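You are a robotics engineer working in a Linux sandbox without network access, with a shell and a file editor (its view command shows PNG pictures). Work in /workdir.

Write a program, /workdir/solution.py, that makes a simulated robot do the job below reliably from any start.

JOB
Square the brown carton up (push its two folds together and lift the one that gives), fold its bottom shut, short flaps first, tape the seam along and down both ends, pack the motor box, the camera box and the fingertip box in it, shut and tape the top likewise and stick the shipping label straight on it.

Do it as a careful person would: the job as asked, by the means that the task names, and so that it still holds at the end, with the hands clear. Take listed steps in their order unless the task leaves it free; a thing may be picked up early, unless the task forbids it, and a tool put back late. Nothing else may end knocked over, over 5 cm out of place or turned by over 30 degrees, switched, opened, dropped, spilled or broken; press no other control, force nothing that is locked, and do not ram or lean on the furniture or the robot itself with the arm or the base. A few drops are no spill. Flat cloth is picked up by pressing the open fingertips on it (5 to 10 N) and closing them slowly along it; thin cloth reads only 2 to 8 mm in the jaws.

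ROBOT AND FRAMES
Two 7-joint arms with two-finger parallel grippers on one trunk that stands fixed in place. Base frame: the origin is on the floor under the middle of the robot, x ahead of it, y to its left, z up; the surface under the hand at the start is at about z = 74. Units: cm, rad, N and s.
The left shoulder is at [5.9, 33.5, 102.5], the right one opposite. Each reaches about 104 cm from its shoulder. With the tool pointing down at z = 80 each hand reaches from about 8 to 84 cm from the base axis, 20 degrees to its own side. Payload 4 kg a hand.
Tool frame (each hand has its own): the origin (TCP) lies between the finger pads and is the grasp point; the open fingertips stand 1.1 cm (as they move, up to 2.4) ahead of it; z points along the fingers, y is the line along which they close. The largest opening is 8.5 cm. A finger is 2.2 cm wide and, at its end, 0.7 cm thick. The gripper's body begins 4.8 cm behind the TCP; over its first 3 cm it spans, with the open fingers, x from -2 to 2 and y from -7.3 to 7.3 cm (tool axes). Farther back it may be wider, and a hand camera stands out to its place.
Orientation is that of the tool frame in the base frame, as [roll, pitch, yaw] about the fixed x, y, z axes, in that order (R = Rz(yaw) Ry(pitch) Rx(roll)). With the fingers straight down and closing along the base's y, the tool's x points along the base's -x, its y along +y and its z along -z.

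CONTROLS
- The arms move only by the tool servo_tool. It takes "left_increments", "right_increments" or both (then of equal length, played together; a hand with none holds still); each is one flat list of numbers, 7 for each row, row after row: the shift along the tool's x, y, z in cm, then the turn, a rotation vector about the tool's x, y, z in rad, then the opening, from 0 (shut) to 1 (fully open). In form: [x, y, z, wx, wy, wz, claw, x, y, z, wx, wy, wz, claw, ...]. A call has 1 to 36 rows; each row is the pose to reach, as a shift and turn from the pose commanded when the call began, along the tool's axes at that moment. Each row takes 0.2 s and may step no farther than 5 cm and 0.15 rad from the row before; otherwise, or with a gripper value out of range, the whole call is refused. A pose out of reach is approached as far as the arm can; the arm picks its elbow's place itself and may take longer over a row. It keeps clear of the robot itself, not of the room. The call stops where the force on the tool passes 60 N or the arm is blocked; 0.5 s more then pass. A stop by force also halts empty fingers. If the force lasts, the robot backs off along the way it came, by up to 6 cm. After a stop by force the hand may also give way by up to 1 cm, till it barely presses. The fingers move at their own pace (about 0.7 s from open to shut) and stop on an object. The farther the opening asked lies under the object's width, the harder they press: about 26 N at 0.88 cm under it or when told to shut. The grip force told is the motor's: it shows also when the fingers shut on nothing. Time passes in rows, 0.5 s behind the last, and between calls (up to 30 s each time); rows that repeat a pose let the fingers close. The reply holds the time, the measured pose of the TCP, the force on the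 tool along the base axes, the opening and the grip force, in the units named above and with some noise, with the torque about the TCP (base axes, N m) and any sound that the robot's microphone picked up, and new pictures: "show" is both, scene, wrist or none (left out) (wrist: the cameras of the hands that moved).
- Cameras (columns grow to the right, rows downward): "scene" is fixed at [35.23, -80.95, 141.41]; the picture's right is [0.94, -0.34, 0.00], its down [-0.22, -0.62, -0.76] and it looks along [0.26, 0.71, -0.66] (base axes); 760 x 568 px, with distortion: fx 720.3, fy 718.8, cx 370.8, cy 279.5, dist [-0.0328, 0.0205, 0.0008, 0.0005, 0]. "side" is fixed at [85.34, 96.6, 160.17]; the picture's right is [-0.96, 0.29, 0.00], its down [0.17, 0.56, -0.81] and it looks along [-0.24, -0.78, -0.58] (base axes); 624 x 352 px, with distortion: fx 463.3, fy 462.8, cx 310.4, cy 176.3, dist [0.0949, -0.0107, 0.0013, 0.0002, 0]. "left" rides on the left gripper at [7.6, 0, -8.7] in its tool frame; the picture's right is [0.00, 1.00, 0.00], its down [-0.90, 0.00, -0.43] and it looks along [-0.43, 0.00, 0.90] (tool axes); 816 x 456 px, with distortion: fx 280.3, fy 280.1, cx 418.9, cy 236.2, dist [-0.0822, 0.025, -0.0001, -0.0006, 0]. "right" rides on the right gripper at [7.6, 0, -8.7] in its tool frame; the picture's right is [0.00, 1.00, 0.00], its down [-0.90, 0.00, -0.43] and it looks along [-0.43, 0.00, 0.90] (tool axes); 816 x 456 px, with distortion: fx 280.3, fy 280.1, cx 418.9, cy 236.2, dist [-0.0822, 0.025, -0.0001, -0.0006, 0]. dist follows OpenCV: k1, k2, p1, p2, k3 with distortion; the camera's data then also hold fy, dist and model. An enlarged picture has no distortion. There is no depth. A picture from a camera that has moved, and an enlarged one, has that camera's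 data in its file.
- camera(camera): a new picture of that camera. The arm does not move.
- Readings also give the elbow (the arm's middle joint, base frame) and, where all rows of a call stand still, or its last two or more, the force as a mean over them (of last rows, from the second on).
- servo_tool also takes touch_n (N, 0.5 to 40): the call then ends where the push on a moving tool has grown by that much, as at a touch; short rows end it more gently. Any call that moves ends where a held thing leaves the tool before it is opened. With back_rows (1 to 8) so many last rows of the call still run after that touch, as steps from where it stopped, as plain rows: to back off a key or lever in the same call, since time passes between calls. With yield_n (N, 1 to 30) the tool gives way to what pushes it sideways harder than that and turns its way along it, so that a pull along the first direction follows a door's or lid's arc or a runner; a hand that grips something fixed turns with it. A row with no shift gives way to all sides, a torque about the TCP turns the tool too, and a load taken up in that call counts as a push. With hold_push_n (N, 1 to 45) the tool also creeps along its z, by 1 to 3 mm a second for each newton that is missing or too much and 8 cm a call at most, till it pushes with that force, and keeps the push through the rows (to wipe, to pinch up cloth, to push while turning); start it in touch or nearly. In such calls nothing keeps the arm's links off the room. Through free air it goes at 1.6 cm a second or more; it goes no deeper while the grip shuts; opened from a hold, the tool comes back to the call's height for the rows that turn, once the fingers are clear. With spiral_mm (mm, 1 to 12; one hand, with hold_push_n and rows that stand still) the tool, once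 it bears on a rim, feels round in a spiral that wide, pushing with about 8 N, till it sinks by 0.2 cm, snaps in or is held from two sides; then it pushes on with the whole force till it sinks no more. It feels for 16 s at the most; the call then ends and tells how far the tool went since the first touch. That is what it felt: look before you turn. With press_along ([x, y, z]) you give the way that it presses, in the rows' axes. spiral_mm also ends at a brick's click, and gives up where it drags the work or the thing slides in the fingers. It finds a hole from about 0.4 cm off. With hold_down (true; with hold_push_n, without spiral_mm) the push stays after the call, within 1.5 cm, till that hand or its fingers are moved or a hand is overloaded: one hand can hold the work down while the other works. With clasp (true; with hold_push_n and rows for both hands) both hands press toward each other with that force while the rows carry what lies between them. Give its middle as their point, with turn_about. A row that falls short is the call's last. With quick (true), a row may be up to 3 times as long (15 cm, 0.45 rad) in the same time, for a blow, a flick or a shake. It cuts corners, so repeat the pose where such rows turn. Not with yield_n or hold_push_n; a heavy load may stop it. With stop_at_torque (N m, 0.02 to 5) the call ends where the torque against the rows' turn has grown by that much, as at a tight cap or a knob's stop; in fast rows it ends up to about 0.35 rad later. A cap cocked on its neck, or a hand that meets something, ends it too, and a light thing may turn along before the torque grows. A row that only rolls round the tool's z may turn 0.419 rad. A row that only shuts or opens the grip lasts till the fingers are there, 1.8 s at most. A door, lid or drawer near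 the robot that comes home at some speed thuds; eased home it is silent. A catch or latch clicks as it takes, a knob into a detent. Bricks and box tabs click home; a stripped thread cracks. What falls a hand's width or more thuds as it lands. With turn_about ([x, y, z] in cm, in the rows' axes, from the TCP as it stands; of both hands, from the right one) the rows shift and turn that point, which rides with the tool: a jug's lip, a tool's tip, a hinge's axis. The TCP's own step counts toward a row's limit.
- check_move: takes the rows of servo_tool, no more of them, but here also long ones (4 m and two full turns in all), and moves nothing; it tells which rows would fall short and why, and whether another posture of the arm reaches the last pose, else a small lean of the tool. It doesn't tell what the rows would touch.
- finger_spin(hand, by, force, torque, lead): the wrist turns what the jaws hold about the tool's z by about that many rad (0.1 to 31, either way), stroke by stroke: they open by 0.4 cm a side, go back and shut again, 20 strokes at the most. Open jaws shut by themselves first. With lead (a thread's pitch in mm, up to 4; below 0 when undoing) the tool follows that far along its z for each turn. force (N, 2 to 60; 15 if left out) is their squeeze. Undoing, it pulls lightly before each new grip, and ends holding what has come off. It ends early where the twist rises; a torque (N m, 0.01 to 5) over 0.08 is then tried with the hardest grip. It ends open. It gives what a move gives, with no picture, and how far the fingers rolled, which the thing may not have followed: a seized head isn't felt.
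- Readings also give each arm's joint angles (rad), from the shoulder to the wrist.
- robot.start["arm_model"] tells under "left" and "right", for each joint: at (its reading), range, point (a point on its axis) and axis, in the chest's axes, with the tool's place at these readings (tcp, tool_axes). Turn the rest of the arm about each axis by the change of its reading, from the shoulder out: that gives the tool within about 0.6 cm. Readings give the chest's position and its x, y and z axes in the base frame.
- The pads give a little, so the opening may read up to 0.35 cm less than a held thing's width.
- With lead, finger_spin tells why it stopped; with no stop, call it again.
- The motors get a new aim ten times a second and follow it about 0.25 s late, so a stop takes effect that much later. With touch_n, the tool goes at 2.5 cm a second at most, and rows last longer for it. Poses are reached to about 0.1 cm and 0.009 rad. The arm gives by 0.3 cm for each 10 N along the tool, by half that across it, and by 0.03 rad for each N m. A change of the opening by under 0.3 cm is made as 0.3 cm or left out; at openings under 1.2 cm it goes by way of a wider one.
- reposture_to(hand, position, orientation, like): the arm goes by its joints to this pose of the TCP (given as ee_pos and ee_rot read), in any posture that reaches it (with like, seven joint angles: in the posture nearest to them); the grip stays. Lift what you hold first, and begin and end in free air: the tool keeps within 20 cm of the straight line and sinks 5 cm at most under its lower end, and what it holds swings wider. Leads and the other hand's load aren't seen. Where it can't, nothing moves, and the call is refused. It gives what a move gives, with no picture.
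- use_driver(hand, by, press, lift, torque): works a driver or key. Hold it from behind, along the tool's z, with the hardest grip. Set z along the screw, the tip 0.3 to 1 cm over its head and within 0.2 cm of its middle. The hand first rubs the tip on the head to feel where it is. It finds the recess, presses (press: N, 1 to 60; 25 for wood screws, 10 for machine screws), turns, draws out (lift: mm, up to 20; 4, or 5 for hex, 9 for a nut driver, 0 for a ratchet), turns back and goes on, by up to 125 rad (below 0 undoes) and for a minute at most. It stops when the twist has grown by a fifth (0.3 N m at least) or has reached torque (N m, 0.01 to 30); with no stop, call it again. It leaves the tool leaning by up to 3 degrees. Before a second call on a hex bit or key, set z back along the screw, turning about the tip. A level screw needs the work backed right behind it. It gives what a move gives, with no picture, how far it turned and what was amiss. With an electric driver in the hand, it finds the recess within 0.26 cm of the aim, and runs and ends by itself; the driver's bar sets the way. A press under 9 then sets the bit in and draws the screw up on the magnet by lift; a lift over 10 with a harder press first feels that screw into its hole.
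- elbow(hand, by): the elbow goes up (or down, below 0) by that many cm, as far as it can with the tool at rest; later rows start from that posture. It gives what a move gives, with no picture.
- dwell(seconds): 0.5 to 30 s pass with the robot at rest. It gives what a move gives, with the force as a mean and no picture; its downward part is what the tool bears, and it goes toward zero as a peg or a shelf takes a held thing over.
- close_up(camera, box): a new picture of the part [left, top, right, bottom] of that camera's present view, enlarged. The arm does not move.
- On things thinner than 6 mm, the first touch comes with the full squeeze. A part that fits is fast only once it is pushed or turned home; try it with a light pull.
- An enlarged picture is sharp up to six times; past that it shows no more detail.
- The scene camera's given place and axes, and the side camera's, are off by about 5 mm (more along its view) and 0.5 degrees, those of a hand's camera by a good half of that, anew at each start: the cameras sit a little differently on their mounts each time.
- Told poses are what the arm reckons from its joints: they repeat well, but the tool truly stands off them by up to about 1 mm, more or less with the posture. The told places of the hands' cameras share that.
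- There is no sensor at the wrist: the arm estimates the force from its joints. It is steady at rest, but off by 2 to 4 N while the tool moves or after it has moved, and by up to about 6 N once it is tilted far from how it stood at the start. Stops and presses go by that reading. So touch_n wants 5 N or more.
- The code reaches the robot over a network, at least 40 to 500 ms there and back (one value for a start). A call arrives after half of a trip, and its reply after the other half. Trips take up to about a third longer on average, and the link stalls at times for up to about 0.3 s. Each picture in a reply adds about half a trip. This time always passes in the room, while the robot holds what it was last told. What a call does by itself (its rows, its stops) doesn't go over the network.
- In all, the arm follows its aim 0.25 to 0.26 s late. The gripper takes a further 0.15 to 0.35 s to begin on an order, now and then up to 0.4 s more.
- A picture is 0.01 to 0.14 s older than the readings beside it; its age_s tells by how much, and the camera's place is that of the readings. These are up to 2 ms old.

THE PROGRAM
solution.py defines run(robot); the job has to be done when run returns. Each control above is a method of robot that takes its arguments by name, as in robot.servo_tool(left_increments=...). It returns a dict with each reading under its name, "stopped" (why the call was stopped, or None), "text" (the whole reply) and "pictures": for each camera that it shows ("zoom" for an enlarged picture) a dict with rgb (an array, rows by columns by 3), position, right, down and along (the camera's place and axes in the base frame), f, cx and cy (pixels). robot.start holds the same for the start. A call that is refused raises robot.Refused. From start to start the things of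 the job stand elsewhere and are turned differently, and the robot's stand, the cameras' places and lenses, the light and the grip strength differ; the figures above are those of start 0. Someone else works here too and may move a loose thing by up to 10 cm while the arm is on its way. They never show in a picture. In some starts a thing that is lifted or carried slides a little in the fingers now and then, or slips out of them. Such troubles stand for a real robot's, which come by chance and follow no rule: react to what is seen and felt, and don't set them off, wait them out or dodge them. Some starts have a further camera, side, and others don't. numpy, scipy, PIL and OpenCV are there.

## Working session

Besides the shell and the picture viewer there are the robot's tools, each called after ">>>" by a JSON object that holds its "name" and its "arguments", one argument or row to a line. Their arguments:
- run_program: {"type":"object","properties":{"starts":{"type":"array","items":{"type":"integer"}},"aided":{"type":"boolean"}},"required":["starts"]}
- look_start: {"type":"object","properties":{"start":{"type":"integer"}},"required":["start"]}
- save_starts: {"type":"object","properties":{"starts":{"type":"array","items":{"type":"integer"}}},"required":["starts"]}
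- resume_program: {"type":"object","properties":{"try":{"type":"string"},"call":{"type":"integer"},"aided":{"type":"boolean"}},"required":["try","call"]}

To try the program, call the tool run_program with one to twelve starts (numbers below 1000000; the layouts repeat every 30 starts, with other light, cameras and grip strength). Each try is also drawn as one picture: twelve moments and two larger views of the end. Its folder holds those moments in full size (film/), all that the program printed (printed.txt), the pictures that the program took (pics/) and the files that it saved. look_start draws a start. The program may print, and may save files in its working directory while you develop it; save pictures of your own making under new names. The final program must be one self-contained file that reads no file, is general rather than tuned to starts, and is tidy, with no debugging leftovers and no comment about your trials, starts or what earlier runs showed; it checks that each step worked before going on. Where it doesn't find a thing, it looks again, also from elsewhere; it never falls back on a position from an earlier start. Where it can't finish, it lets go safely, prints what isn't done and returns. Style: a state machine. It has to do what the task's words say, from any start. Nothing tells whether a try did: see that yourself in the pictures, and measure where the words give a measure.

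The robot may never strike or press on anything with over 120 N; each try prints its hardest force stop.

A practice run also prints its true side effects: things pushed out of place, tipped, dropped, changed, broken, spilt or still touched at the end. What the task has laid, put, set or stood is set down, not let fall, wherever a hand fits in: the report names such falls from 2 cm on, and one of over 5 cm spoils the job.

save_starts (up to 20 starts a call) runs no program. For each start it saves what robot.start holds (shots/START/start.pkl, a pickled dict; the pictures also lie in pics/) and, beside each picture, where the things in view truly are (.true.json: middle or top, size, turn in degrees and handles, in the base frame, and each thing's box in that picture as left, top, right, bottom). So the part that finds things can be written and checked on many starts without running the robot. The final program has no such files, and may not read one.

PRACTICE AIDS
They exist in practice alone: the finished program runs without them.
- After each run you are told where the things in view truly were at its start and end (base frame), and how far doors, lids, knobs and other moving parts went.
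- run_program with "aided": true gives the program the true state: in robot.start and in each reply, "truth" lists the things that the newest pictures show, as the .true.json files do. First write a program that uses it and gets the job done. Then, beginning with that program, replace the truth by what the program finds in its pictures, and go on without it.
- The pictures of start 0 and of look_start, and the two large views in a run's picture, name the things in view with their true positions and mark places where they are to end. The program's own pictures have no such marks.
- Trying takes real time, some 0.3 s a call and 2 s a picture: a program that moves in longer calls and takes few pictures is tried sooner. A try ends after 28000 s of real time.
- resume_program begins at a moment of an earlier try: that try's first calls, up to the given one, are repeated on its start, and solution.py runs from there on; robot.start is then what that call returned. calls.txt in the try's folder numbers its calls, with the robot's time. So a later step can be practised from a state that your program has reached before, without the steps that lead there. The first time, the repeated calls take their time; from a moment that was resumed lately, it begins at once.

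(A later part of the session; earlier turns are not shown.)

View /workdir/tmp/m0.png

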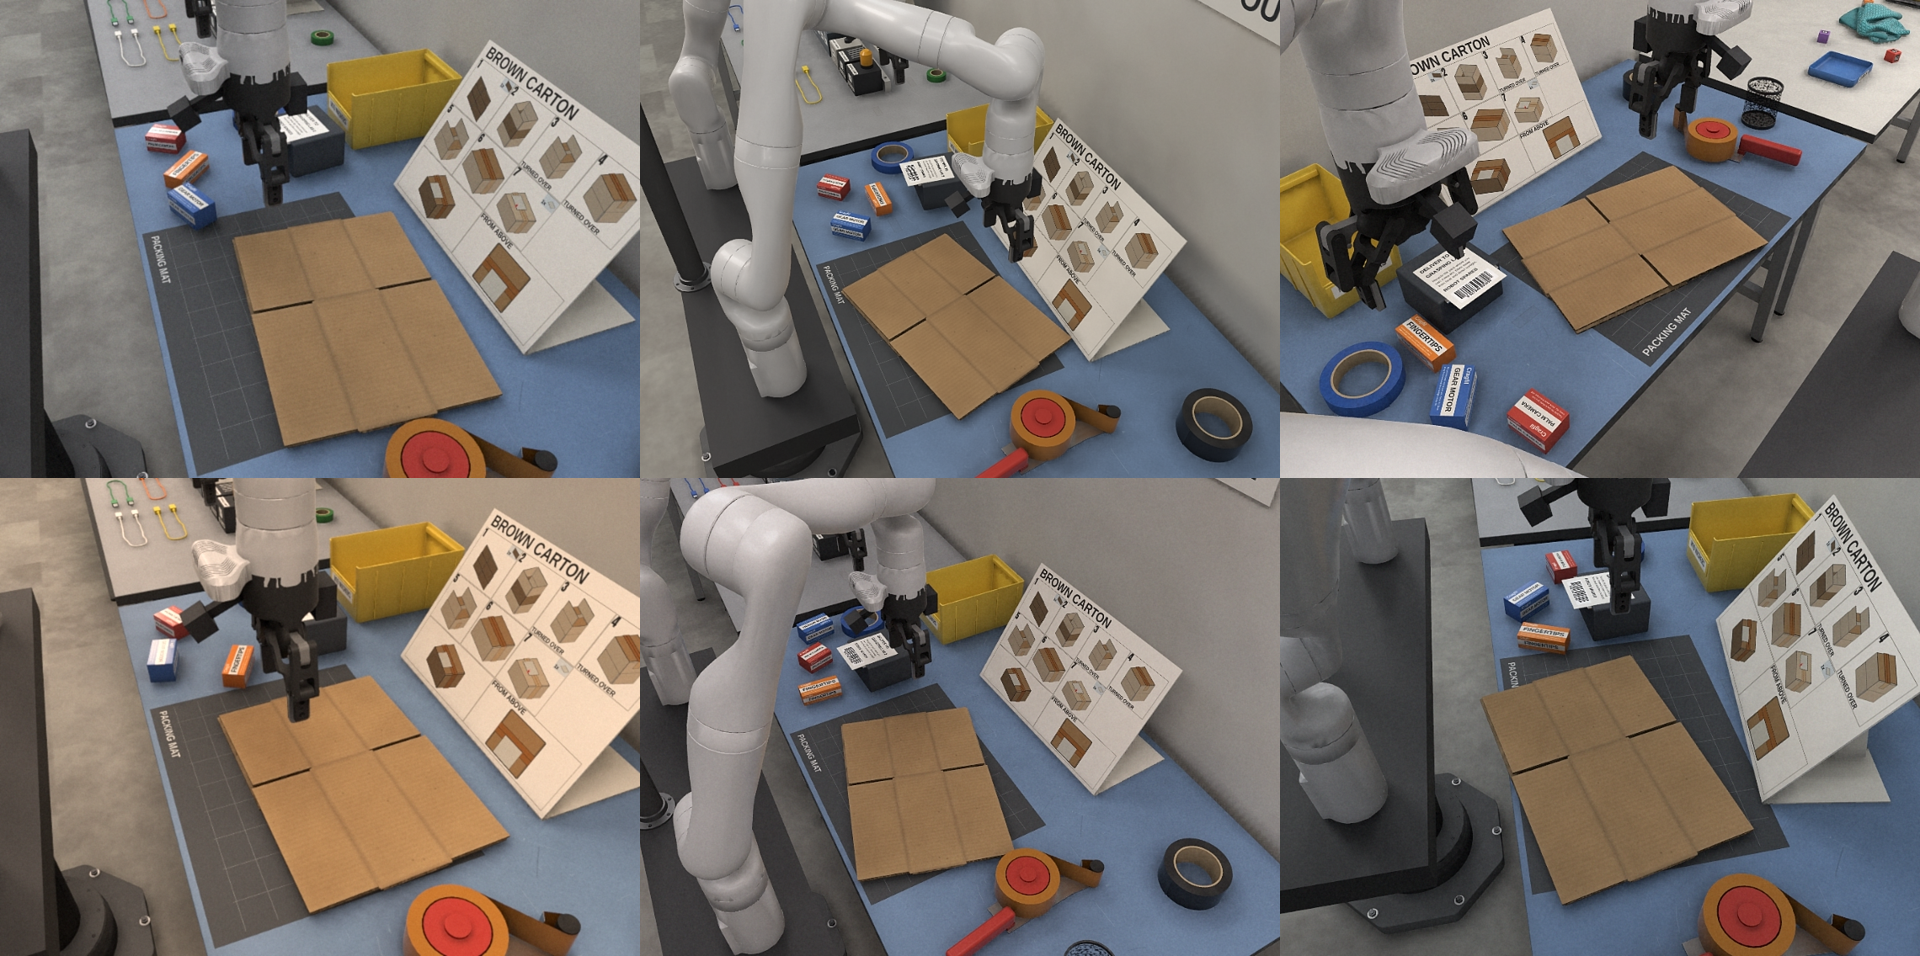

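```bash
cd /workdir; cat > tmp/sum.py <<'E'
import json,glob,pickle
for s in range(30):
    th={}
    for f in glob.glob(f'shots/{s}/pics/*.true.json'):
        for t in json.load(open(f))['things']: th[t['name']]=t
    st=pickle.load(open(f'shots/{s}/start.pkl','rb'))
    g=lambda n:(th[n]['centre'][:2],th[n]['yaw']) if n in th else None
    print(s,len(st['pictures']),'C',g('brown carton'),'gun',g('red tape gun'),'leaf',g('leaflet'),'lab',g('shipping label'), 'cam',st['pictures']['scene']['position'].round())
E
python3 tmp/sum.py
cat > solution.py <<'E'
import numpy as np
from scipy.spatial.transform import Rotation as Rot
def run(robot):
    r=robot.close_up(camera='scene',box=[460,40,760,420])
    r=robot.close_up(camera='right',box=[0,60,260,360])
    def go(hand,p,rpy):
        r=robot.reposture_to(hand=hand,position=p,orientation=rpy)
        print(r['text'])
    R0=Rot.from_euler('xyz',[np.pi,0,np.pi])
    R=Rot.from_euler('y',-0.9)*R0
    go('right',[50,-25,100],list(R.as_euler('xyz')))
    robot.camera(camera='right')
    robot.close_up(camera='right',box=[250,50,570,350])
    go('right',[58,-58,95],list(R0.as_euler('xyz')))
    robot.camera(camera='right')
    go('left',[62,16,95],list(R0.as_euler('xyz')))
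    robot.camera(camera='left')
E
```

```text
0 4 C ([61.8, -15.9], -95.0) gun None leaf None lab ([65.6, 15.8], -83.0) cam [ 35. -81. 141.]
1 4 C ([38.8, -23.9], -76.0) gun ([40.9, -64.6], 10.0) leaf ([69.9, -33.0], -90.0) lab ([51.6, 5.5], -98.0) cam [   8. -108.  174.]
2 4 C ([56.8, -9.1], -109.0) gun None leaf None lab ([64.0, 13.0], -90.0) cam [  8.  47. 144.]
3 4 C ([59.2, -23.9], -88.0) gun None leaf None lab ([64.0, 3.0], -90.0) cam [ 34. -89. 139.]
4 4 C ([45.9, -9.4], -106.0) gun None leaf None lab ([47.4, 17.9], -88.0) cam [ 11. -91. 173.]
5 4 C ([41.4, -24.5], -79.0) gun None leaf None lab ([49.1, 0.4], -85.0) cam [ 30. -86. 146.]
6 4 C ([52.1, -26.3], -96.0) gun None leaf None lab ([65.5, -2.0], -56.0) cam [ -2.  27. 138.]
7 4 C ([62.0, -17.2], -109.0) gun None leaf None lab ([70.5, 7.3], -83.0) cam [ 38. -73. 161.]
8 4 C ([60.7, -20.6], -94.0) gun None leaf None lab ([64.1, -0.6], -95.0) cam [ 86. -74. 150.]
9 4 C ([57.5, -5.9], -90.0) gun ([60.9, -49.6], 10.0) leaf None lab ([69.0, 18.0], -90.0) cam [ 91.  40. 160.]
10 4 C ([42.5, -10.9], -90.0) gun None leaf None lab ([54.0, 13.0], -90.0) cam [ 21. -75. 142.]
11 4 C ([36.3, -21.3], -92.0) gun None leaf None lab ([53.6, -2.2], -95.0) cam [ 14. -80. 148.]
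12 4 C ([51.0, -23.7], -83.0) gun None leaf None lab ([67.0, 5.7], -83.0) cam [  7.  26. 156.]
13 4 C ([42.5, -15.9], -90.0) gun None leaf None lab ([54.0, 8.0], -90.0) cam [ 20. -80. 142.]
14 4 C ([52.0, -25.6], -82.0) gun ([50.9, -64.6], 10.0) leaf None lab ([65.1, -3.9], -91.0) cam [ 31.  56. 135.]
15 4 C ([42.5, -15.9], -90.0) gun None leaf None lab ([54.0, 8.0], -90.0) cam [  1.  32. 157.]
16 4 C ([35.4, -11.0], -85.0) gun None leaf None lab ([53.6, 13.8], -83.0) cam [ 28. -66. 158.]
17 4 C ([47.5, -15.9], -90.0) gun None leaf None lab ([59.0, 8.0], -90.0) cam [ 10.  34. 162.]
18 4 C ([40.2, -11.1], -93.0) gun None leaf ([77.8, -19.0], -100.0) lab ([55.7, 15.8], -106.0) cam [ 14. -71. 141.]
19 4 C ([42.1, -11.9], -80.0) gun None leaf None lab ([53.8, 11.5], -77.0) cam [ 30. -83. 138.]
20 4 C ([48.6, -19.6], -92.0) gun None leaf None lab ([65.0, -0.4], -112.0) cam [ 11. -84. 142.]
21 4 C ([47.5, -20.9], -90.0) gun None leaf None lab ([59.0, 3.0], -90.0) cam [ 27. -88. 138.]
22 4 C ([41.7, -20.8], -69.0) gun ([45.9, -69.6], 10.0) leaf ([79.9, -24.9], -95.0) lab ([56.2, 0.6], -97.0) cam [ 22. -72. 155.]
23 4 C ([63.1, -25.3], -124.0) gun ([60.9, -64.6], 10.0) leaf None lab ([69.1, 2.2], -81.0) cam [ 73.  51. 186.]
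24 4 C ([49.0, -21.3], -97.0) gun None leaf None lab ([58.0, 0.6], -77.0) cam [ 16. -80. 146.]
25 4 C ([42.0, -13.2], -89.0) gun None leaf None lab ([59.2, 14.0], -70.0) cam [ 27. -76. 151.]
26 4 C ([47.1, -20.7], -92.0) gun None leaf None lab ([54.0, 8.0], -90.0) cam [  8. -82. 135.]
27 4 C ([44.6, -20.9], -87.0) gun None leaf None lab ([48.7, 6.4], -80.0) cam [ -0. -79. 137.]
28 4 C ([42.5, -10.9], -90.0) gun None leaf None lab ([54.0, 13.0], -90.0) cam [ 29. -63. 158.]
29 4 C ([45.1, -19.7], -99.0) gun None leaf None lab ([59.8, 10.3], -79.0) cam [ 12. -82. 143.]
```

>>> {"name": "run_program", "arguments": {
  "starts": [0],
  "aided": true
}}

```text
start 0: the program ran to its end; ended at 14 s after 9 calls; force stops 0; side effects: none; picture: runs/003_start0/film.png
truly, at the start (base frame, cm): brown carton middle [61.8, -15.9, 74.2], turned -95.0 degrees; motor box middle [43.8, 5.2, 76.0], turned -66.0 degrees; brown carton inside top [57.3, -15.5, 83.4], turned -95.0 degrees; camera box middle [43.2, 29.3, 75.7], turned -32.0 degrees; fingertip box middle [45.1, 17.0, 75.5], turned 45.0 degrees; shipping label middle [65.6, 15.8, 81.5], turned -83.0 degrees; brown carton left bottom flap middle [52.7, -13.2, 74.9], turned to 0.0 degrees (shut 90.0, open 0.0); brown carton front bottom flap middle [52.1, -15.0, 74.2], turned to 0.0 degrees (shut 90.0, open 0.0); brown carton back bottom flap middle [50.6, -33.2, 75.2], turned to 0.0 degrees (shut 90.0, open 0.0); brown carton right bottom flap middle [50.8, -35.1, 74.5], turned to -0.0 degrees (shut 90.0, open 0.0); brown carton left wall middle [62.0, -14.0, 74.9], turned to 2.0 degrees (shut 90.0, open 0.0); brown carton back wall middle [60.2, -34.0, 75.2], turned to 178.0 degrees (shut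 90.0, open 0.0); brown carton right wall middle [60.0, -35.9, 74.5], turned to 2.0 degrees (shut 90.0, open 0.0); label feeder middle [68.2, 16.1, 77.7], turned -83.0 degrees; brown carton left top flap middle [71.2, -14.8, 74.9], turned to 0.0 degrees (shut 90.0, open 0.0); brown carton front top flap middle [71.4, -16.7, 74.2], turned to 0.0 degrees (shut 90.0, open 0.0)
truly, at the end (base frame, cm): brown carton middle [61.8, -15.9, 74.2], turned -95.0 degrees; motor box middle [43.8, 5.2, 76.0], turned -66.0 degrees; brown carton inside top [57.3, -15.5, 83.4], turned -95.0 degrees; camera box middle [43.2, 29.3, 75.7], turned -32.0 degrees; fingertip box middle [45.1, 17.0, 75.5], turned 45.0 degrees; shipping label middle [65.6, 15.8, 81.5], turned -83.0 degrees; label feeder middle [68.2, 16.1, 77.7], turned -83.0 degrees; red tape gun middle [55.9, -54.6, 76.9], turned 10.0 degrees; pen pot middle [57.5, -72.0, 78.9], turned -90.0 degrees; masking tape middle [63.5, 32.0, 75.2], turned -90.0 degrees; brown carton right wall middle [60.0, -35.9, 74.5], turned to 2.0 degrees (shut 90.0, open 0.0); brown carton back wall middle [60.2, -34.0, 75.2], turned to 178.0 degrees (shut 90.0, open 0.0); brown carton right bottom flap middle [50.8, -35.1, 74.5], turned to -0.0 degrees (shut 90.0, open 0.0); brown carton right top flap middle [69.3, -36.7, 74.5], turned to -0.0 degrees (shut 90.0, open 0.0); brown carton back bottom flap middle [50.6, -33.2, 75.2], turned to 0.0 degrees (shut 90.0, open 0.0); brown carton back top flap middle [69.8, -34.8, 75.2], turned to 0.0 degrees (shut 90.0, open 0.0)
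truly, parts that move: brown carton left bottom flap turns from 90 (shut) to 0 (open) degrees: 0 at the start, 0 to 0 on the way, 0 at the end; brown carton front bottom flap turns from 90 (shut) to 0 (open) degrees: 0 at the start, 0 to 0 on the way, 0 at the end; brown carton back bottom flap turns from 90 (shut) to 0 (open) degrees: 0 at the start, 0 to 0 on the way, 0 at the end; brown carton right bottom flap turns from 90 (shut) to 0 (open) degrees: -0 at the start, -0 to -0 on the way, -0 at the end; brown carton left wall turns from 90 (shut) to 0 (open) degrees: 2 at the start, 2 to 2 on the way, 2 at the end; brown carton back wall turns from 90 (shut) to 0 (open) degrees: 178 at the start, 178 to 178 on the way, 178 at the end; brown carton right wall turns from 90 (shut) to 0 (open) degrees: 2 at the start, 2 to 2 on the way, 2 at the end; brown carton left top flap turns from 90 (shut) to 0 (open) degrees: 0 at the start, 0 to 0 on the way, 0 at the end
clock: 5.2
left_ee_pos: [50.91, 19.06, 102.96]
left_ee_rot: [-3.142, 0.002, -3.14]
left_force: [0.2, 0.3, -0.1]
left_wrist_torque: [-0.11, -0.03, -0.01]
left_gripper_width: 8.53
left_grip_force: 0.0
left_joint angles: [-0.138, 0.492, -0.712, 1.388, 0.321, 1.377, 2.564]
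left_elbow: [25.28, 36.39, 139.71]
right_ee_pos: [50.04, -24.92, 99.97]
right_ee_rot: [-3.141, 0.902, 3.14]
right_force: [2.0, 0.5, -2.2]
right_wrist_torque: [-0.03, -0.1, 0.06]
right_gripper_width: 8.53
right_grip_force: 0.1
right_joint angles: [-0.735, 0.73, -1.716, 2.416, 1.838, 1.246, 1.161]
right_elbow: [25.61, -52.4, 134.31]
chest position: [-0.01, 0.0, 102.49]
chest axes: [[1.0, 0.0, 0.0], [0.0, 1.0, -0.0001], [0.0, 0.0001, 1.0]]
clock: 11.3
left_ee_pos: [50.91, 19.05, 102.96]
left_ee_rot: [-3.142, 0.002, -3.14]
left_force: [-0.7, 0.5, -0.2]
left_wrist_torque: [-0.01, 0.02, 0.07]
left_gripper_width: 8.53
left_grip_force: 0.1
left_joint angles: [-0.138, 0.492, -0.712, 1.388, 0.321, 1.377, 2.564]
left_elbow: [25.28, 36.39, 139.71]
right_ee_pos: [57.99, -58.02, 94.98]
right_ee_rot: [-3.14, 0.002, 3.138]
right_force: [-0.7, 2.0, -0.3]
right_wrist_torque: [-0.39, -0.09, 0.07]
right_gripper_width: 8.53
right_grip_force: 0.0
right_joint angles: [-0.935, 1.115, -1.475, 1.108, 1.122, 1.689, 2.958]
right_elbow: [27.41, -63.8, 121.61]
chest position: [-0.01, 0.0, 102.49]
chest axes: [[1.0, 0.0, 0.0], [0.0, 1.0, 0.0], [0.0, 0.0, 1.0]]
clock: 13.3
left_ee_pos: [62.01, 15.95, 95.03]
left_ee_rot: [-3.14, 0.002, -3.138]
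left_force: [0.3, 2.1, 0.7]
left_wrist_torque: [-0.44, 0.15, 0.02]
left_gripper_width: 8.53
left_grip_force: 0.0
left_joint angles: [-0.058, 0.867, -0.834, 1.073, 0.606, 1.426, 2.478]
left_elbow: [37.7, 35.59, 130.0]
right_ee_pos: [57.99, -58.01, 94.99]
right_ee_rot: [-3.138, 0.002, 3.138]
right_force: [1.0, 2.2, 0.3]
right_wrist_torque: [-0.39, 0.15, 0.09]
right_gripper_width: 8.53
right_grip_force: 0.0
right_joint angles: [-0.935, 1.114, -1.475, 1.11, 1.122, 1.689, 2.958]
right_elbow: [27.41, -63.8, 121.61]
chest position: [-0.01, 0.0, 102.49]
chest axes: [[1.0, 0.0, 0.0], [0.0, 1.0, 0.0], [0.0, 0.0, 1.0]]
```

```bash
cd /workdir; ls runs/003_start0 runs/003_start0/pics runs/003_start0/film; cat runs/003_start0/calls.txt
```

```text
runs/003_start0:
calls.txt
film
film.png
pics
printed.txt
solution.py

runs/003_start0/film:
00_0s.png
01_0s.png
02_5s.png
03_5s.png
04_5s.png
05_5s.png
06_11s.png
07_11s.png
08_11s.png
09_11s.png
10_14s.png
11_14s.png

runs/003_start0/pics:
000_left.json
000_left.png
000_right.json
000_right.png
000_scene.json
000_scene.png
000_side.json
000_side.png
001_zoom.json
001_zoom.png
002_zoom.json
002_zoom.png
005_right.json
005_right.png
006_zoom.json
006_zoom.png
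009_right.json
009_right.png
011_left.json
011_left.png
1 0.3 s close_up
2 0.4 s close_up
3 5.2 s reposture_to
4 5.3 s camera
5 5.4 s close_up
6 11.3 s reposture_to
7 11.4 s camera
8 13.3 s reposture_to
9 13.5 s camera
```

View /workdir/runs/003_start0/pics/001_zoom.png

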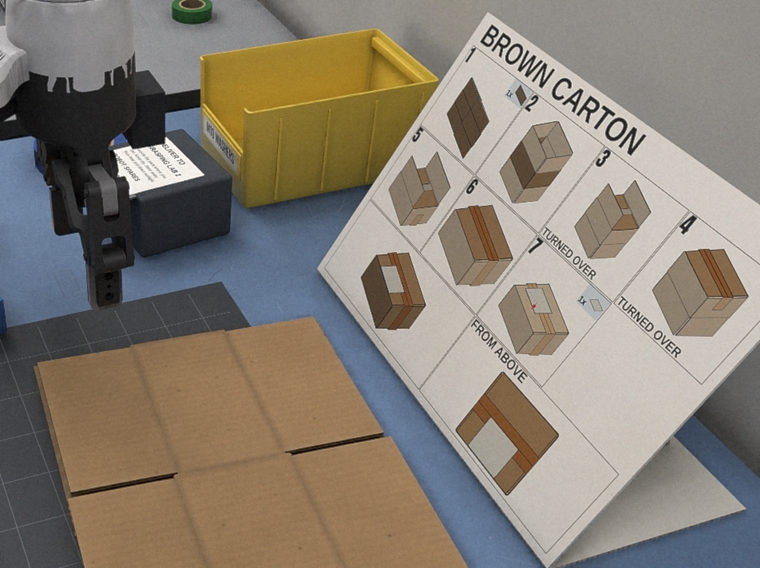

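View /workdir/runs/003_start0/pics/002_zoom.png

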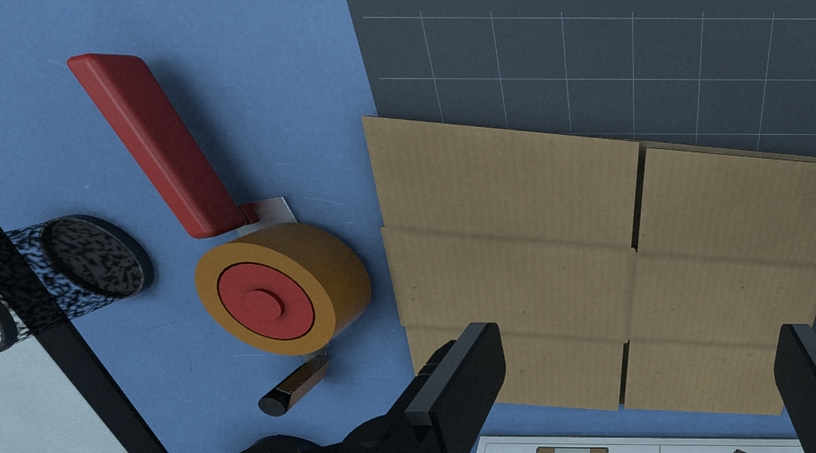

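View /workdir/runs/003_start0/pics/006_zoom.png

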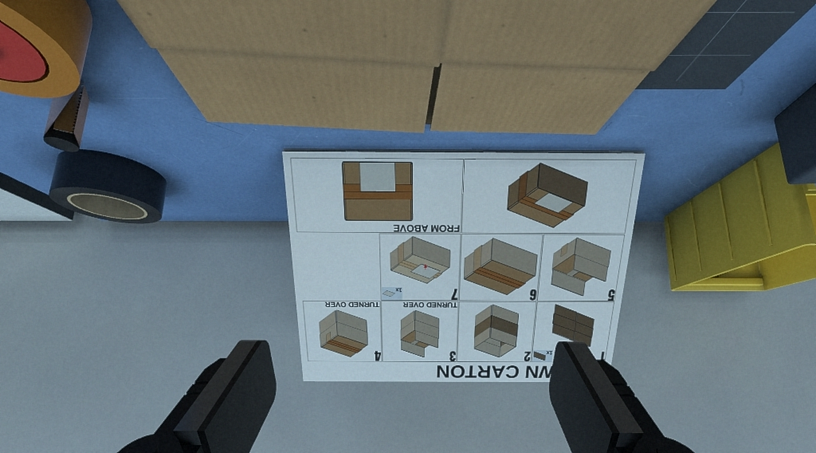

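View /workdir/runs/003_start0/pics/009_right.png

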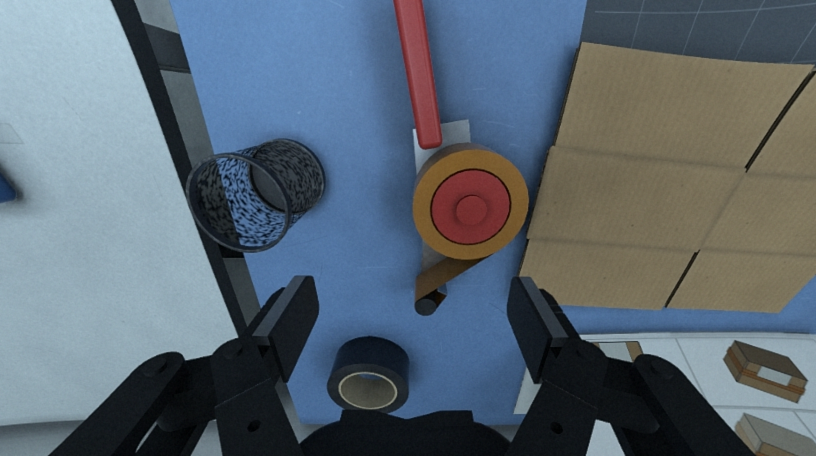

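View /workdir/runs/003_start0/film.png

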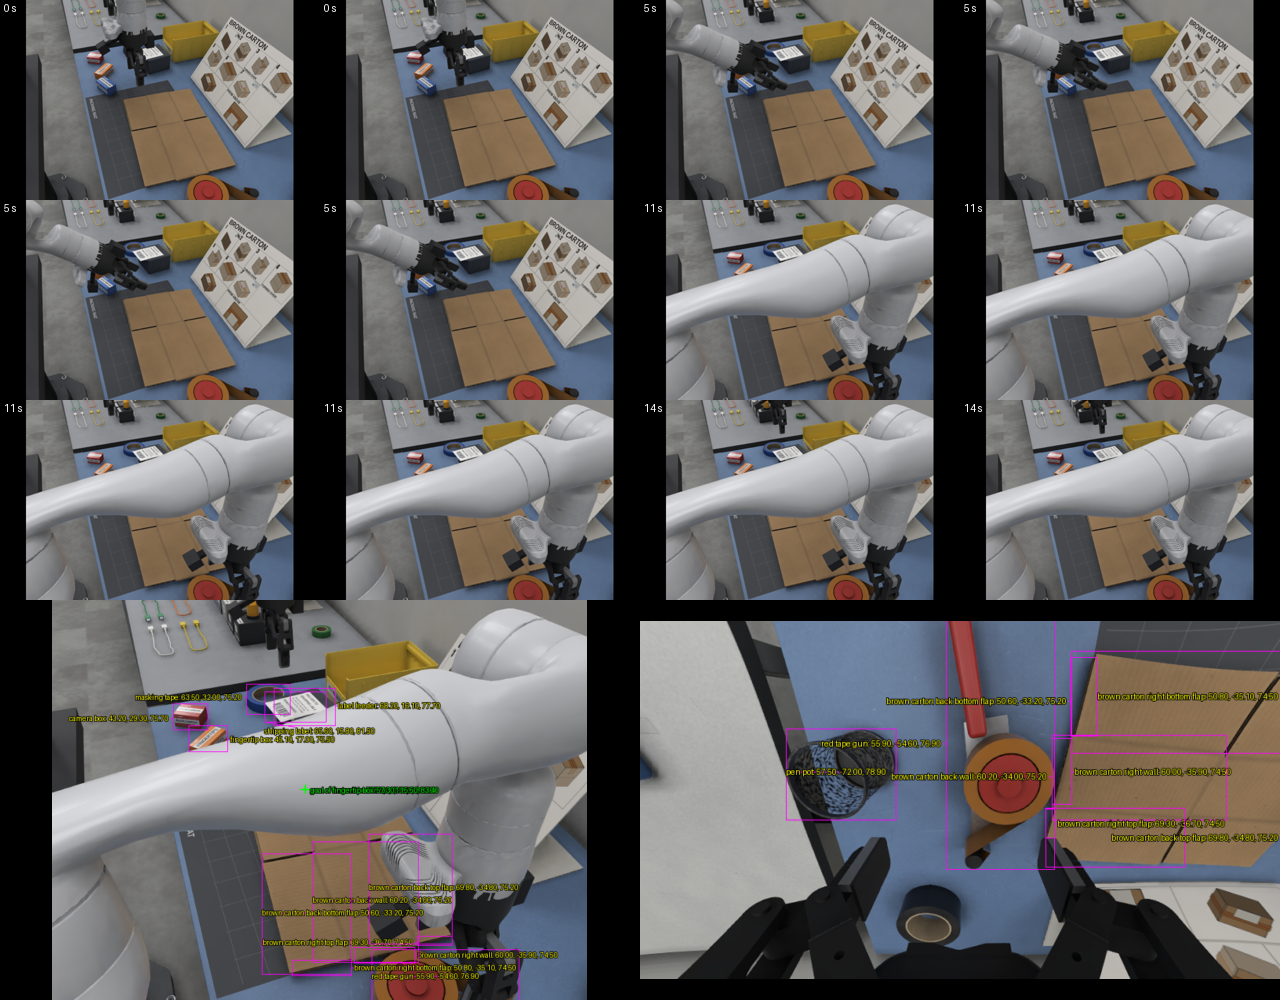

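```bash
cd /workdir; cat > solution.py <<'E'
import numpy as np
from scipy.spatial.transform import Rotation as Rot
CAMP=np.array([7.6,0,-8.7]); CAMA=np.array([-0.4321,0,0.9019])
def look_pose(target,az,el,dist):
    # camera looks at target from azimuth az (direction of view), elevation el below horizontal
    a=np.array([np.cos(az)*np.cos(el),np.sin(az)*np.cos(el),-np.sin(el)])
    right=np.array([np.sin(az),-np.cos(az),0.])*-1
    down=np.cross(a,right)
    C=np.stack([right,down,a],1)
    Ct=np.stack([[0,1,0],[-0.9019,0,-0.4321],CAMA],1)
    R=C@np.linalg.inv(Ct)
    p=np.array(target)-a*dist-R@CAMP
    return p,Rot.from_matrix(R).as_euler('xyz')
def zoom(robot,cam,pt,half):
    pic=robot.camera(camera=cam)['pictures'][cam]
    d=np.array(pt)-pic['position']
    u=pic['cx']+pic['f']*d@pic['right']/(d@pic['along']); v=pic['cy']+pic['f']*d@pic['down']/(d@pic['along'])
    robot.close_up(camera=cam,box=[int(u-half),int(v-half*.56),int(u+half),int(v+half*.56)])
def run(robot):
    def go(hand,p,rpy):
        try:
            r=robot.reposture_to(hand=hand,position=list(map(float,p)),orientation=list(map(float,rpy)))
            print(r[hand+'_ee_pos'],r[hand+'_joint angles'],r['stopped'])
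            for t in r['truth']:
                if 'gun' in t['name'] or 'tape' in t['name']: print(t)
        except robot.Refused as e: print('refused',e)
    T=[69,-55,77]
    go('right',[66,-55,95],[np.pi,0,np.pi])
    go('right',[74,-55.5,86],[np.pi,-0.2,np.pi])
    zoom(robot,'right',T,110)
    go('right',[74,-55.5,95],[np.pi,-0.2,np.pi])
    p,e=look_pose(T,-1.57,0.7,24); go('right',p,e); zoom(robot,'right',T,100)
    go('right',[66,-55,100],[np.pi,0,np.pi])
    p,e=look_pose(T,1.0,0.9,26); go('right',p,e); zoom(robot,'right',T,100)
    go('right',[56,-55,100],[np.pi,0,np.pi])
    go('right',[52,-56,90],[np.pi,0,np.pi]);zoom(robot,'right',[50,-56,77],200)
    T=[62,16,81]
    p,e=look_pose(T,0,0.6,24); go('left',p,e); zoom(robot,'left',T,120)
    p,e=look_pose(T,-1.4,0.55,28); go('left',p,e); zoom(robot,'left',T,120)
    go('right',[60,-25,100],[np.pi,0.5,np.pi])
    zoom(robot,'right',[82,-33,80],60)
    zoom(robot,'right',[82,-13,80],60)
    zoom(robot,'right',[88,-30,88],50)
E
```

```text
(no output)
```

>>> {"name": "run_program", "arguments": {
  "starts": [0],
  "aided": true
}}

```text
start 0: the program ran to its end; ended at 65 s after 29 calls; force stops 0; side effects: none; picture: runs/004_start0/film.png
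truly, at the start (base frame, cm): brown carton middle [61.8, -15.9, 74.2], turned -95.0 degrees; motor box middle [43.8, 5.2, 76.0], turned -66.0 degrees; brown carton inside top [57.3, -15.5, 83.4], turned -95.0 degrees; camera box middle [43.2, 29.3, 75.7], turned -32.0 degrees; fingertip box middle [45.1, 17.0, 75.5], turned 45.0 degrees; shipping label middle [65.6, 15.8, 81.5], turned -83.0 degrees; brown carton left bottom flap middle [52.7, -13.2, 74.9], turned to 0.0 degrees (shut 90.0, open 0.0); brown carton front bottom flap middle [52.1, -15.0, 74.2], turned to 0.0 degrees (shut 90.0, open 0.0); brown carton back bottom flap middle [50.6, -33.2, 75.2], turned to 0.0 degrees (shut 90.0, open 0.0); brown carton right bottom flap middle [50.8, -35.1, 74.5], turned to -0.0 degrees (shut 90.0, open 0.0); brown carton left wall middle [62.0, -14.0, 74.9], turned to 2.0 degrees (shut 90.0, open 0.0); brown carton back wall middle [60.2, -34.0, 75.2], turned to 178.0 degrees (shut 90.0, open 0.0); brown carton right wall middle [60.0, -35.9, 74.5], turned to 2.0 degrees (shut 90.0, open 0.0); label feeder middle [68.2, 16.1, 77.7], turned -83.0 degrees; brown carton left top flap middle [71.2, -14.8, 74.9], turned to 0.0 degrees (shut 90.0, open 0.0); brown carton front top flap middle [71.4, -16.7, 74.2], turned to 0.0 degrees (shut 90.0, open 0.0)
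truly, at the end (base frame, cm): brown carton middle [61.8, -15.9, 74.2], turned -95.0 degrees; motor box middle [43.8, 5.2, 76.0], turned -66.0 degrees; brown carton inside top [57.3, -15.5, 83.4], turned -95.0 degrees; camera box middle [43.2, 29.3, 75.7], turned -32.0 degrees; fingertip box middle [45.1, 17.0, 75.5], turned 45.0 degrees; shipping label middle [65.6, 15.8, 81.5], turned -83.0 degrees; masking tape middle [63.5, 32.0, 75.2], turned -90.0 degrees; label feeder middle [68.2, 16.1, 77.7], turned -83.0 degrees; brown carton back wall middle [60.2, -34.0, 75.2], turned to 178.0 degrees (shut 90.0, open 0.0); brown carton left wall middle [62.0, -14.0, 74.9], turned to 2.0 degrees (shut 90.0, open 0.0); brown carton right wall middle [60.0, -35.9, 74.5], turned to 2.0 degrees (shut 90.0, open 0.0); brown carton back bottom flap middle [50.6, -33.2, 75.2], turned to 0.0 degrees (shut 90.0, open 0.0); brown carton back top flap middle [69.8, -34.8, 75.2], turned to 0.0 degrees (shut 90.0, open 0.0); brown carton left bottom flap middle [52.7, -13.2, 74.9], turned to 0.0 degrees (shut 90.0, open 0.0); brown carton front bottom flap middle [52.1, -15.0, 74.2], turned to 0.0 degrees (shut 90.0, open 0.0); brown carton right bottom flap middle [50.8, -35.1, 74.5], turned to -0.0 degrees (shut 90.0, open 0.0)
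truly, parts that move: brown carton left bottom flap turns from 90 (shut) to 0 (open) degrees: 0 at the start, 0 to 0 on the way, 0 at the end; brown carton front bottom flap turns from 90 (shut) to 0 (open) degrees: 0 at the start, 0 to 0 on the way, 0 at the end; brown carton back bottom flap turns from 90 (shut) to 0 (open) degrees: 0 at the start, 0 to 0 on the way, 0 at the end; brown carton right bottom flap turns from 90 (shut) to 0 (open) degrees: -0 at the start, -0 to -0 on the way, -0 at the end; brown carton left wall turns from 90 (shut) to 0 (open) degrees: 2 at the start, 2 to 2 on the way, 2 at the end; brown carton back wall turns from 90 (shut) to 0 (open) degrees: 178 at the start, 178 to 178 on the way, 178 at the end; brown carton right wall turns from 90 (shut) to 0 (open) degrees: 2 at the start, 2 to 2 on the way, 2 at the end; brown carton left top flap turns from 90 (shut) to 0 (open) degrees: 0 at the start, 0 to 0 on the way, 0 at the end
: [86.5, -65.0, 76.4], 'size': [11.5, 11.5, 4.8], 'yaw': -90.0, 'tilt': 0, 'foot_top_z': [74.0, 78.8]}
{'name': 'masking tape', 'centre': [63.5, 32.0, 75.2], 'size': [11.2, 11.2, 2.5], 'yaw': -90.0, 'tilt': 0, 'foot_top_z': [74.0, 76.5]}
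[65.31, -60.72, 90.58] [-0.611, 0.953, -0.183, 0.831, -0.077, 1.347, -1.621] None
{'name': 'red tape gun', 'centre': [55.9, -54.6, 76.9], 'size': [30.7, 12.5, 5.8], 'yaw': 10.0, 'tilt': 0, 'foot_top_z': [74.0, 79.8], 'handles': [[47.0, -57.9, 76.9]]}
{'name': 'duct tape', 'centre': [86.5, -65.0, 76.4], 'size': [11.5, 11.5, 4.8], 'yaw': -90.0, 'tilt': 0, 'foot_top_z': [74.0, 78.8]}
{'name': 'masking tape', 'centre': [63.5, 32.0, 75.2], 'size': [11.2, 11.2, 2.5], 'yaw': -90.0, 'tilt': 0, 'foot_top_z': [74.0, 76.5]}
[55.99, -54.98, 100.0] [-0.096, 0.641, 0.625, 1.19, -0.365, 1.415, -2.468] None
{'name': 'red tape gun', 'centre': [55.9, -54.6, 76.9], 'size': [30.7, 12.5, 5.8], 'yaw': 10.0, 'tilt': 0, 'foot_top_z': [74.0, 79.8], 'handles': [[47.0, -57.9, 76.9]]}
{'name': 'masking tape', 'centre': [63.5, 32.0, 75.2], 'size': [11.2, 11.2, 2.5], 'yaw': -90.0, 'tilt': 0, 'foot_top_z': [74.0, 76.5]}
[51.98, -56.04, 89.94] [-0.112, 0.663, 0.6, 1.503, -0.405, 1.1, -2.344] None
{'name': 'red tape gun', 'centre': [55.9, -54.6, 76.9], 'size': [30.7, 12.5, 5.8], 'yaw': 10.0, 'tilt': 0, 'foot_top_z': [74.0, 79.8], 'handles': [[47.0, -57.9, 76.9]]}
{'name': 'masking tape', 'centre': [63.5, 32.0, 75.2], 'size': [11.2, 11.2, 2.5], 'yaw': -90.0, 'tilt': 0, 'foot_top_z': [74.0, 76.5]}
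[53.09, 16.0, 90.87] [0.185, 0.414, -0.4, 2.044, 1.072, 0.466, 1.703] None
{'name': 'red tape gun', 'centre': [55.9, -54.6, 76.9], 'size': [30.7, 12.5, 5.8], 'yaw': 10.0, 'tilt': 0, 'foot_top_z': [74.0, 79.8], 'handles': [[47.0, -57.9, 76.9]]}
{'name': 'masking tape', 'centre': [63.5, 32.0, 75.2], 'size': [11.2, 11.2, 2.5], 'yaw': -90.0, 'tilt': 0, 'foot_top_z': [74.0, 76.5]}
[59.8, 28.61, 92.47] [-0.054, 0.675, 0.311, 1.491, -0.822, 1.234, -1.052] None
{'name': 'red tape gun', 'centre': [55.9, -54.6, 76.9], 'size': [30.7, 12.5, 5.8], 'yaw': 10.0, 'tilt': 0, 'foot_top_z': [74.0, 79.8], 'handles': [[47.0, -57.9, 76.9]]}
{'name': 'masking tape', 'centre': [63.5, 32.0, 75.2], 'size': [11.2, 11.2, 2.5], 'yaw': -90.0, 'tilt': 0, 'foot_top_z': [74.0, 76.5]}
[59.98, -24.98, 100.04] [1.033, 0.511, 1.232, 1.806, -0.766, 0.745, -2.646] None
{'name': 'masking tape', 'centre': [63.5, 32.0, 75.2], 'size': [11.2, 11.2, 2.5], 'yaw': -90.0, 'tilt': 0, 'foot_top_z': [74.0, 76.5]}
```

```bash
cd /workdir; cat > tmp/mont.py <<'E'
import sys
from PIL import Image, ImageDraw
# mont.py out cols width files...
out,cols,w=sys.argv[1],int(sys.argv[2]),int(sys.argv[3]); fs=sys.argv[4:]
ims=[Image.open(f).convert('RGB') for f in fs]
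ims=[im.resize((w,int(im.height*w/im.width)),Image.LANCZOS) for im in ims]
rows=[ims[i:i+cols] for i in range(0,len(ims),cols)]
H=sum(max(i.height for i in r) for r in rows)
W=Image.new('RGB',(w*cols,H)); y=0;k=0
for r in rows:
    for i,im in enumerate(r):
        W.paste(im,(i*w,y)); d=ImageDraw.Draw(W); d.rectangle([i*w,y,i*w+110,y+12],fill=(0,0,0)); d.text((i*w+2,y),fs[k].split('/')[-1][:-4],fill=(255,255,0));k+=1
    y+=max(i.height for i in r)
W.save(out)
E
ls runs/004_start0/pics/*zoom.png; python3 tmp/mont.py tmp/a.png 2 816 $(ls runs/004_start0/pics/*zoom.png | head -6);python3 tmp/mont.py tmp/b.png 2 700 $(ls runs/004_start0/pics/*zoom.png | tail -3)
```

```text
runs/004_start0/pics/005_zoom.png
runs/004_start0/pics/010_zoom.png
runs/004_start0/pics/015_zoom.png
runs/004_start0/pics/020_zoom.png
runs/004_start0/pics/024_zoom.png
runs/004_start0/pics/028_zoom.png
runs/004_start0/pics/031_zoom.png
runs/004_start0/pics/033_zoom.png
runs/004_start0/pics/035_zoom.png
```

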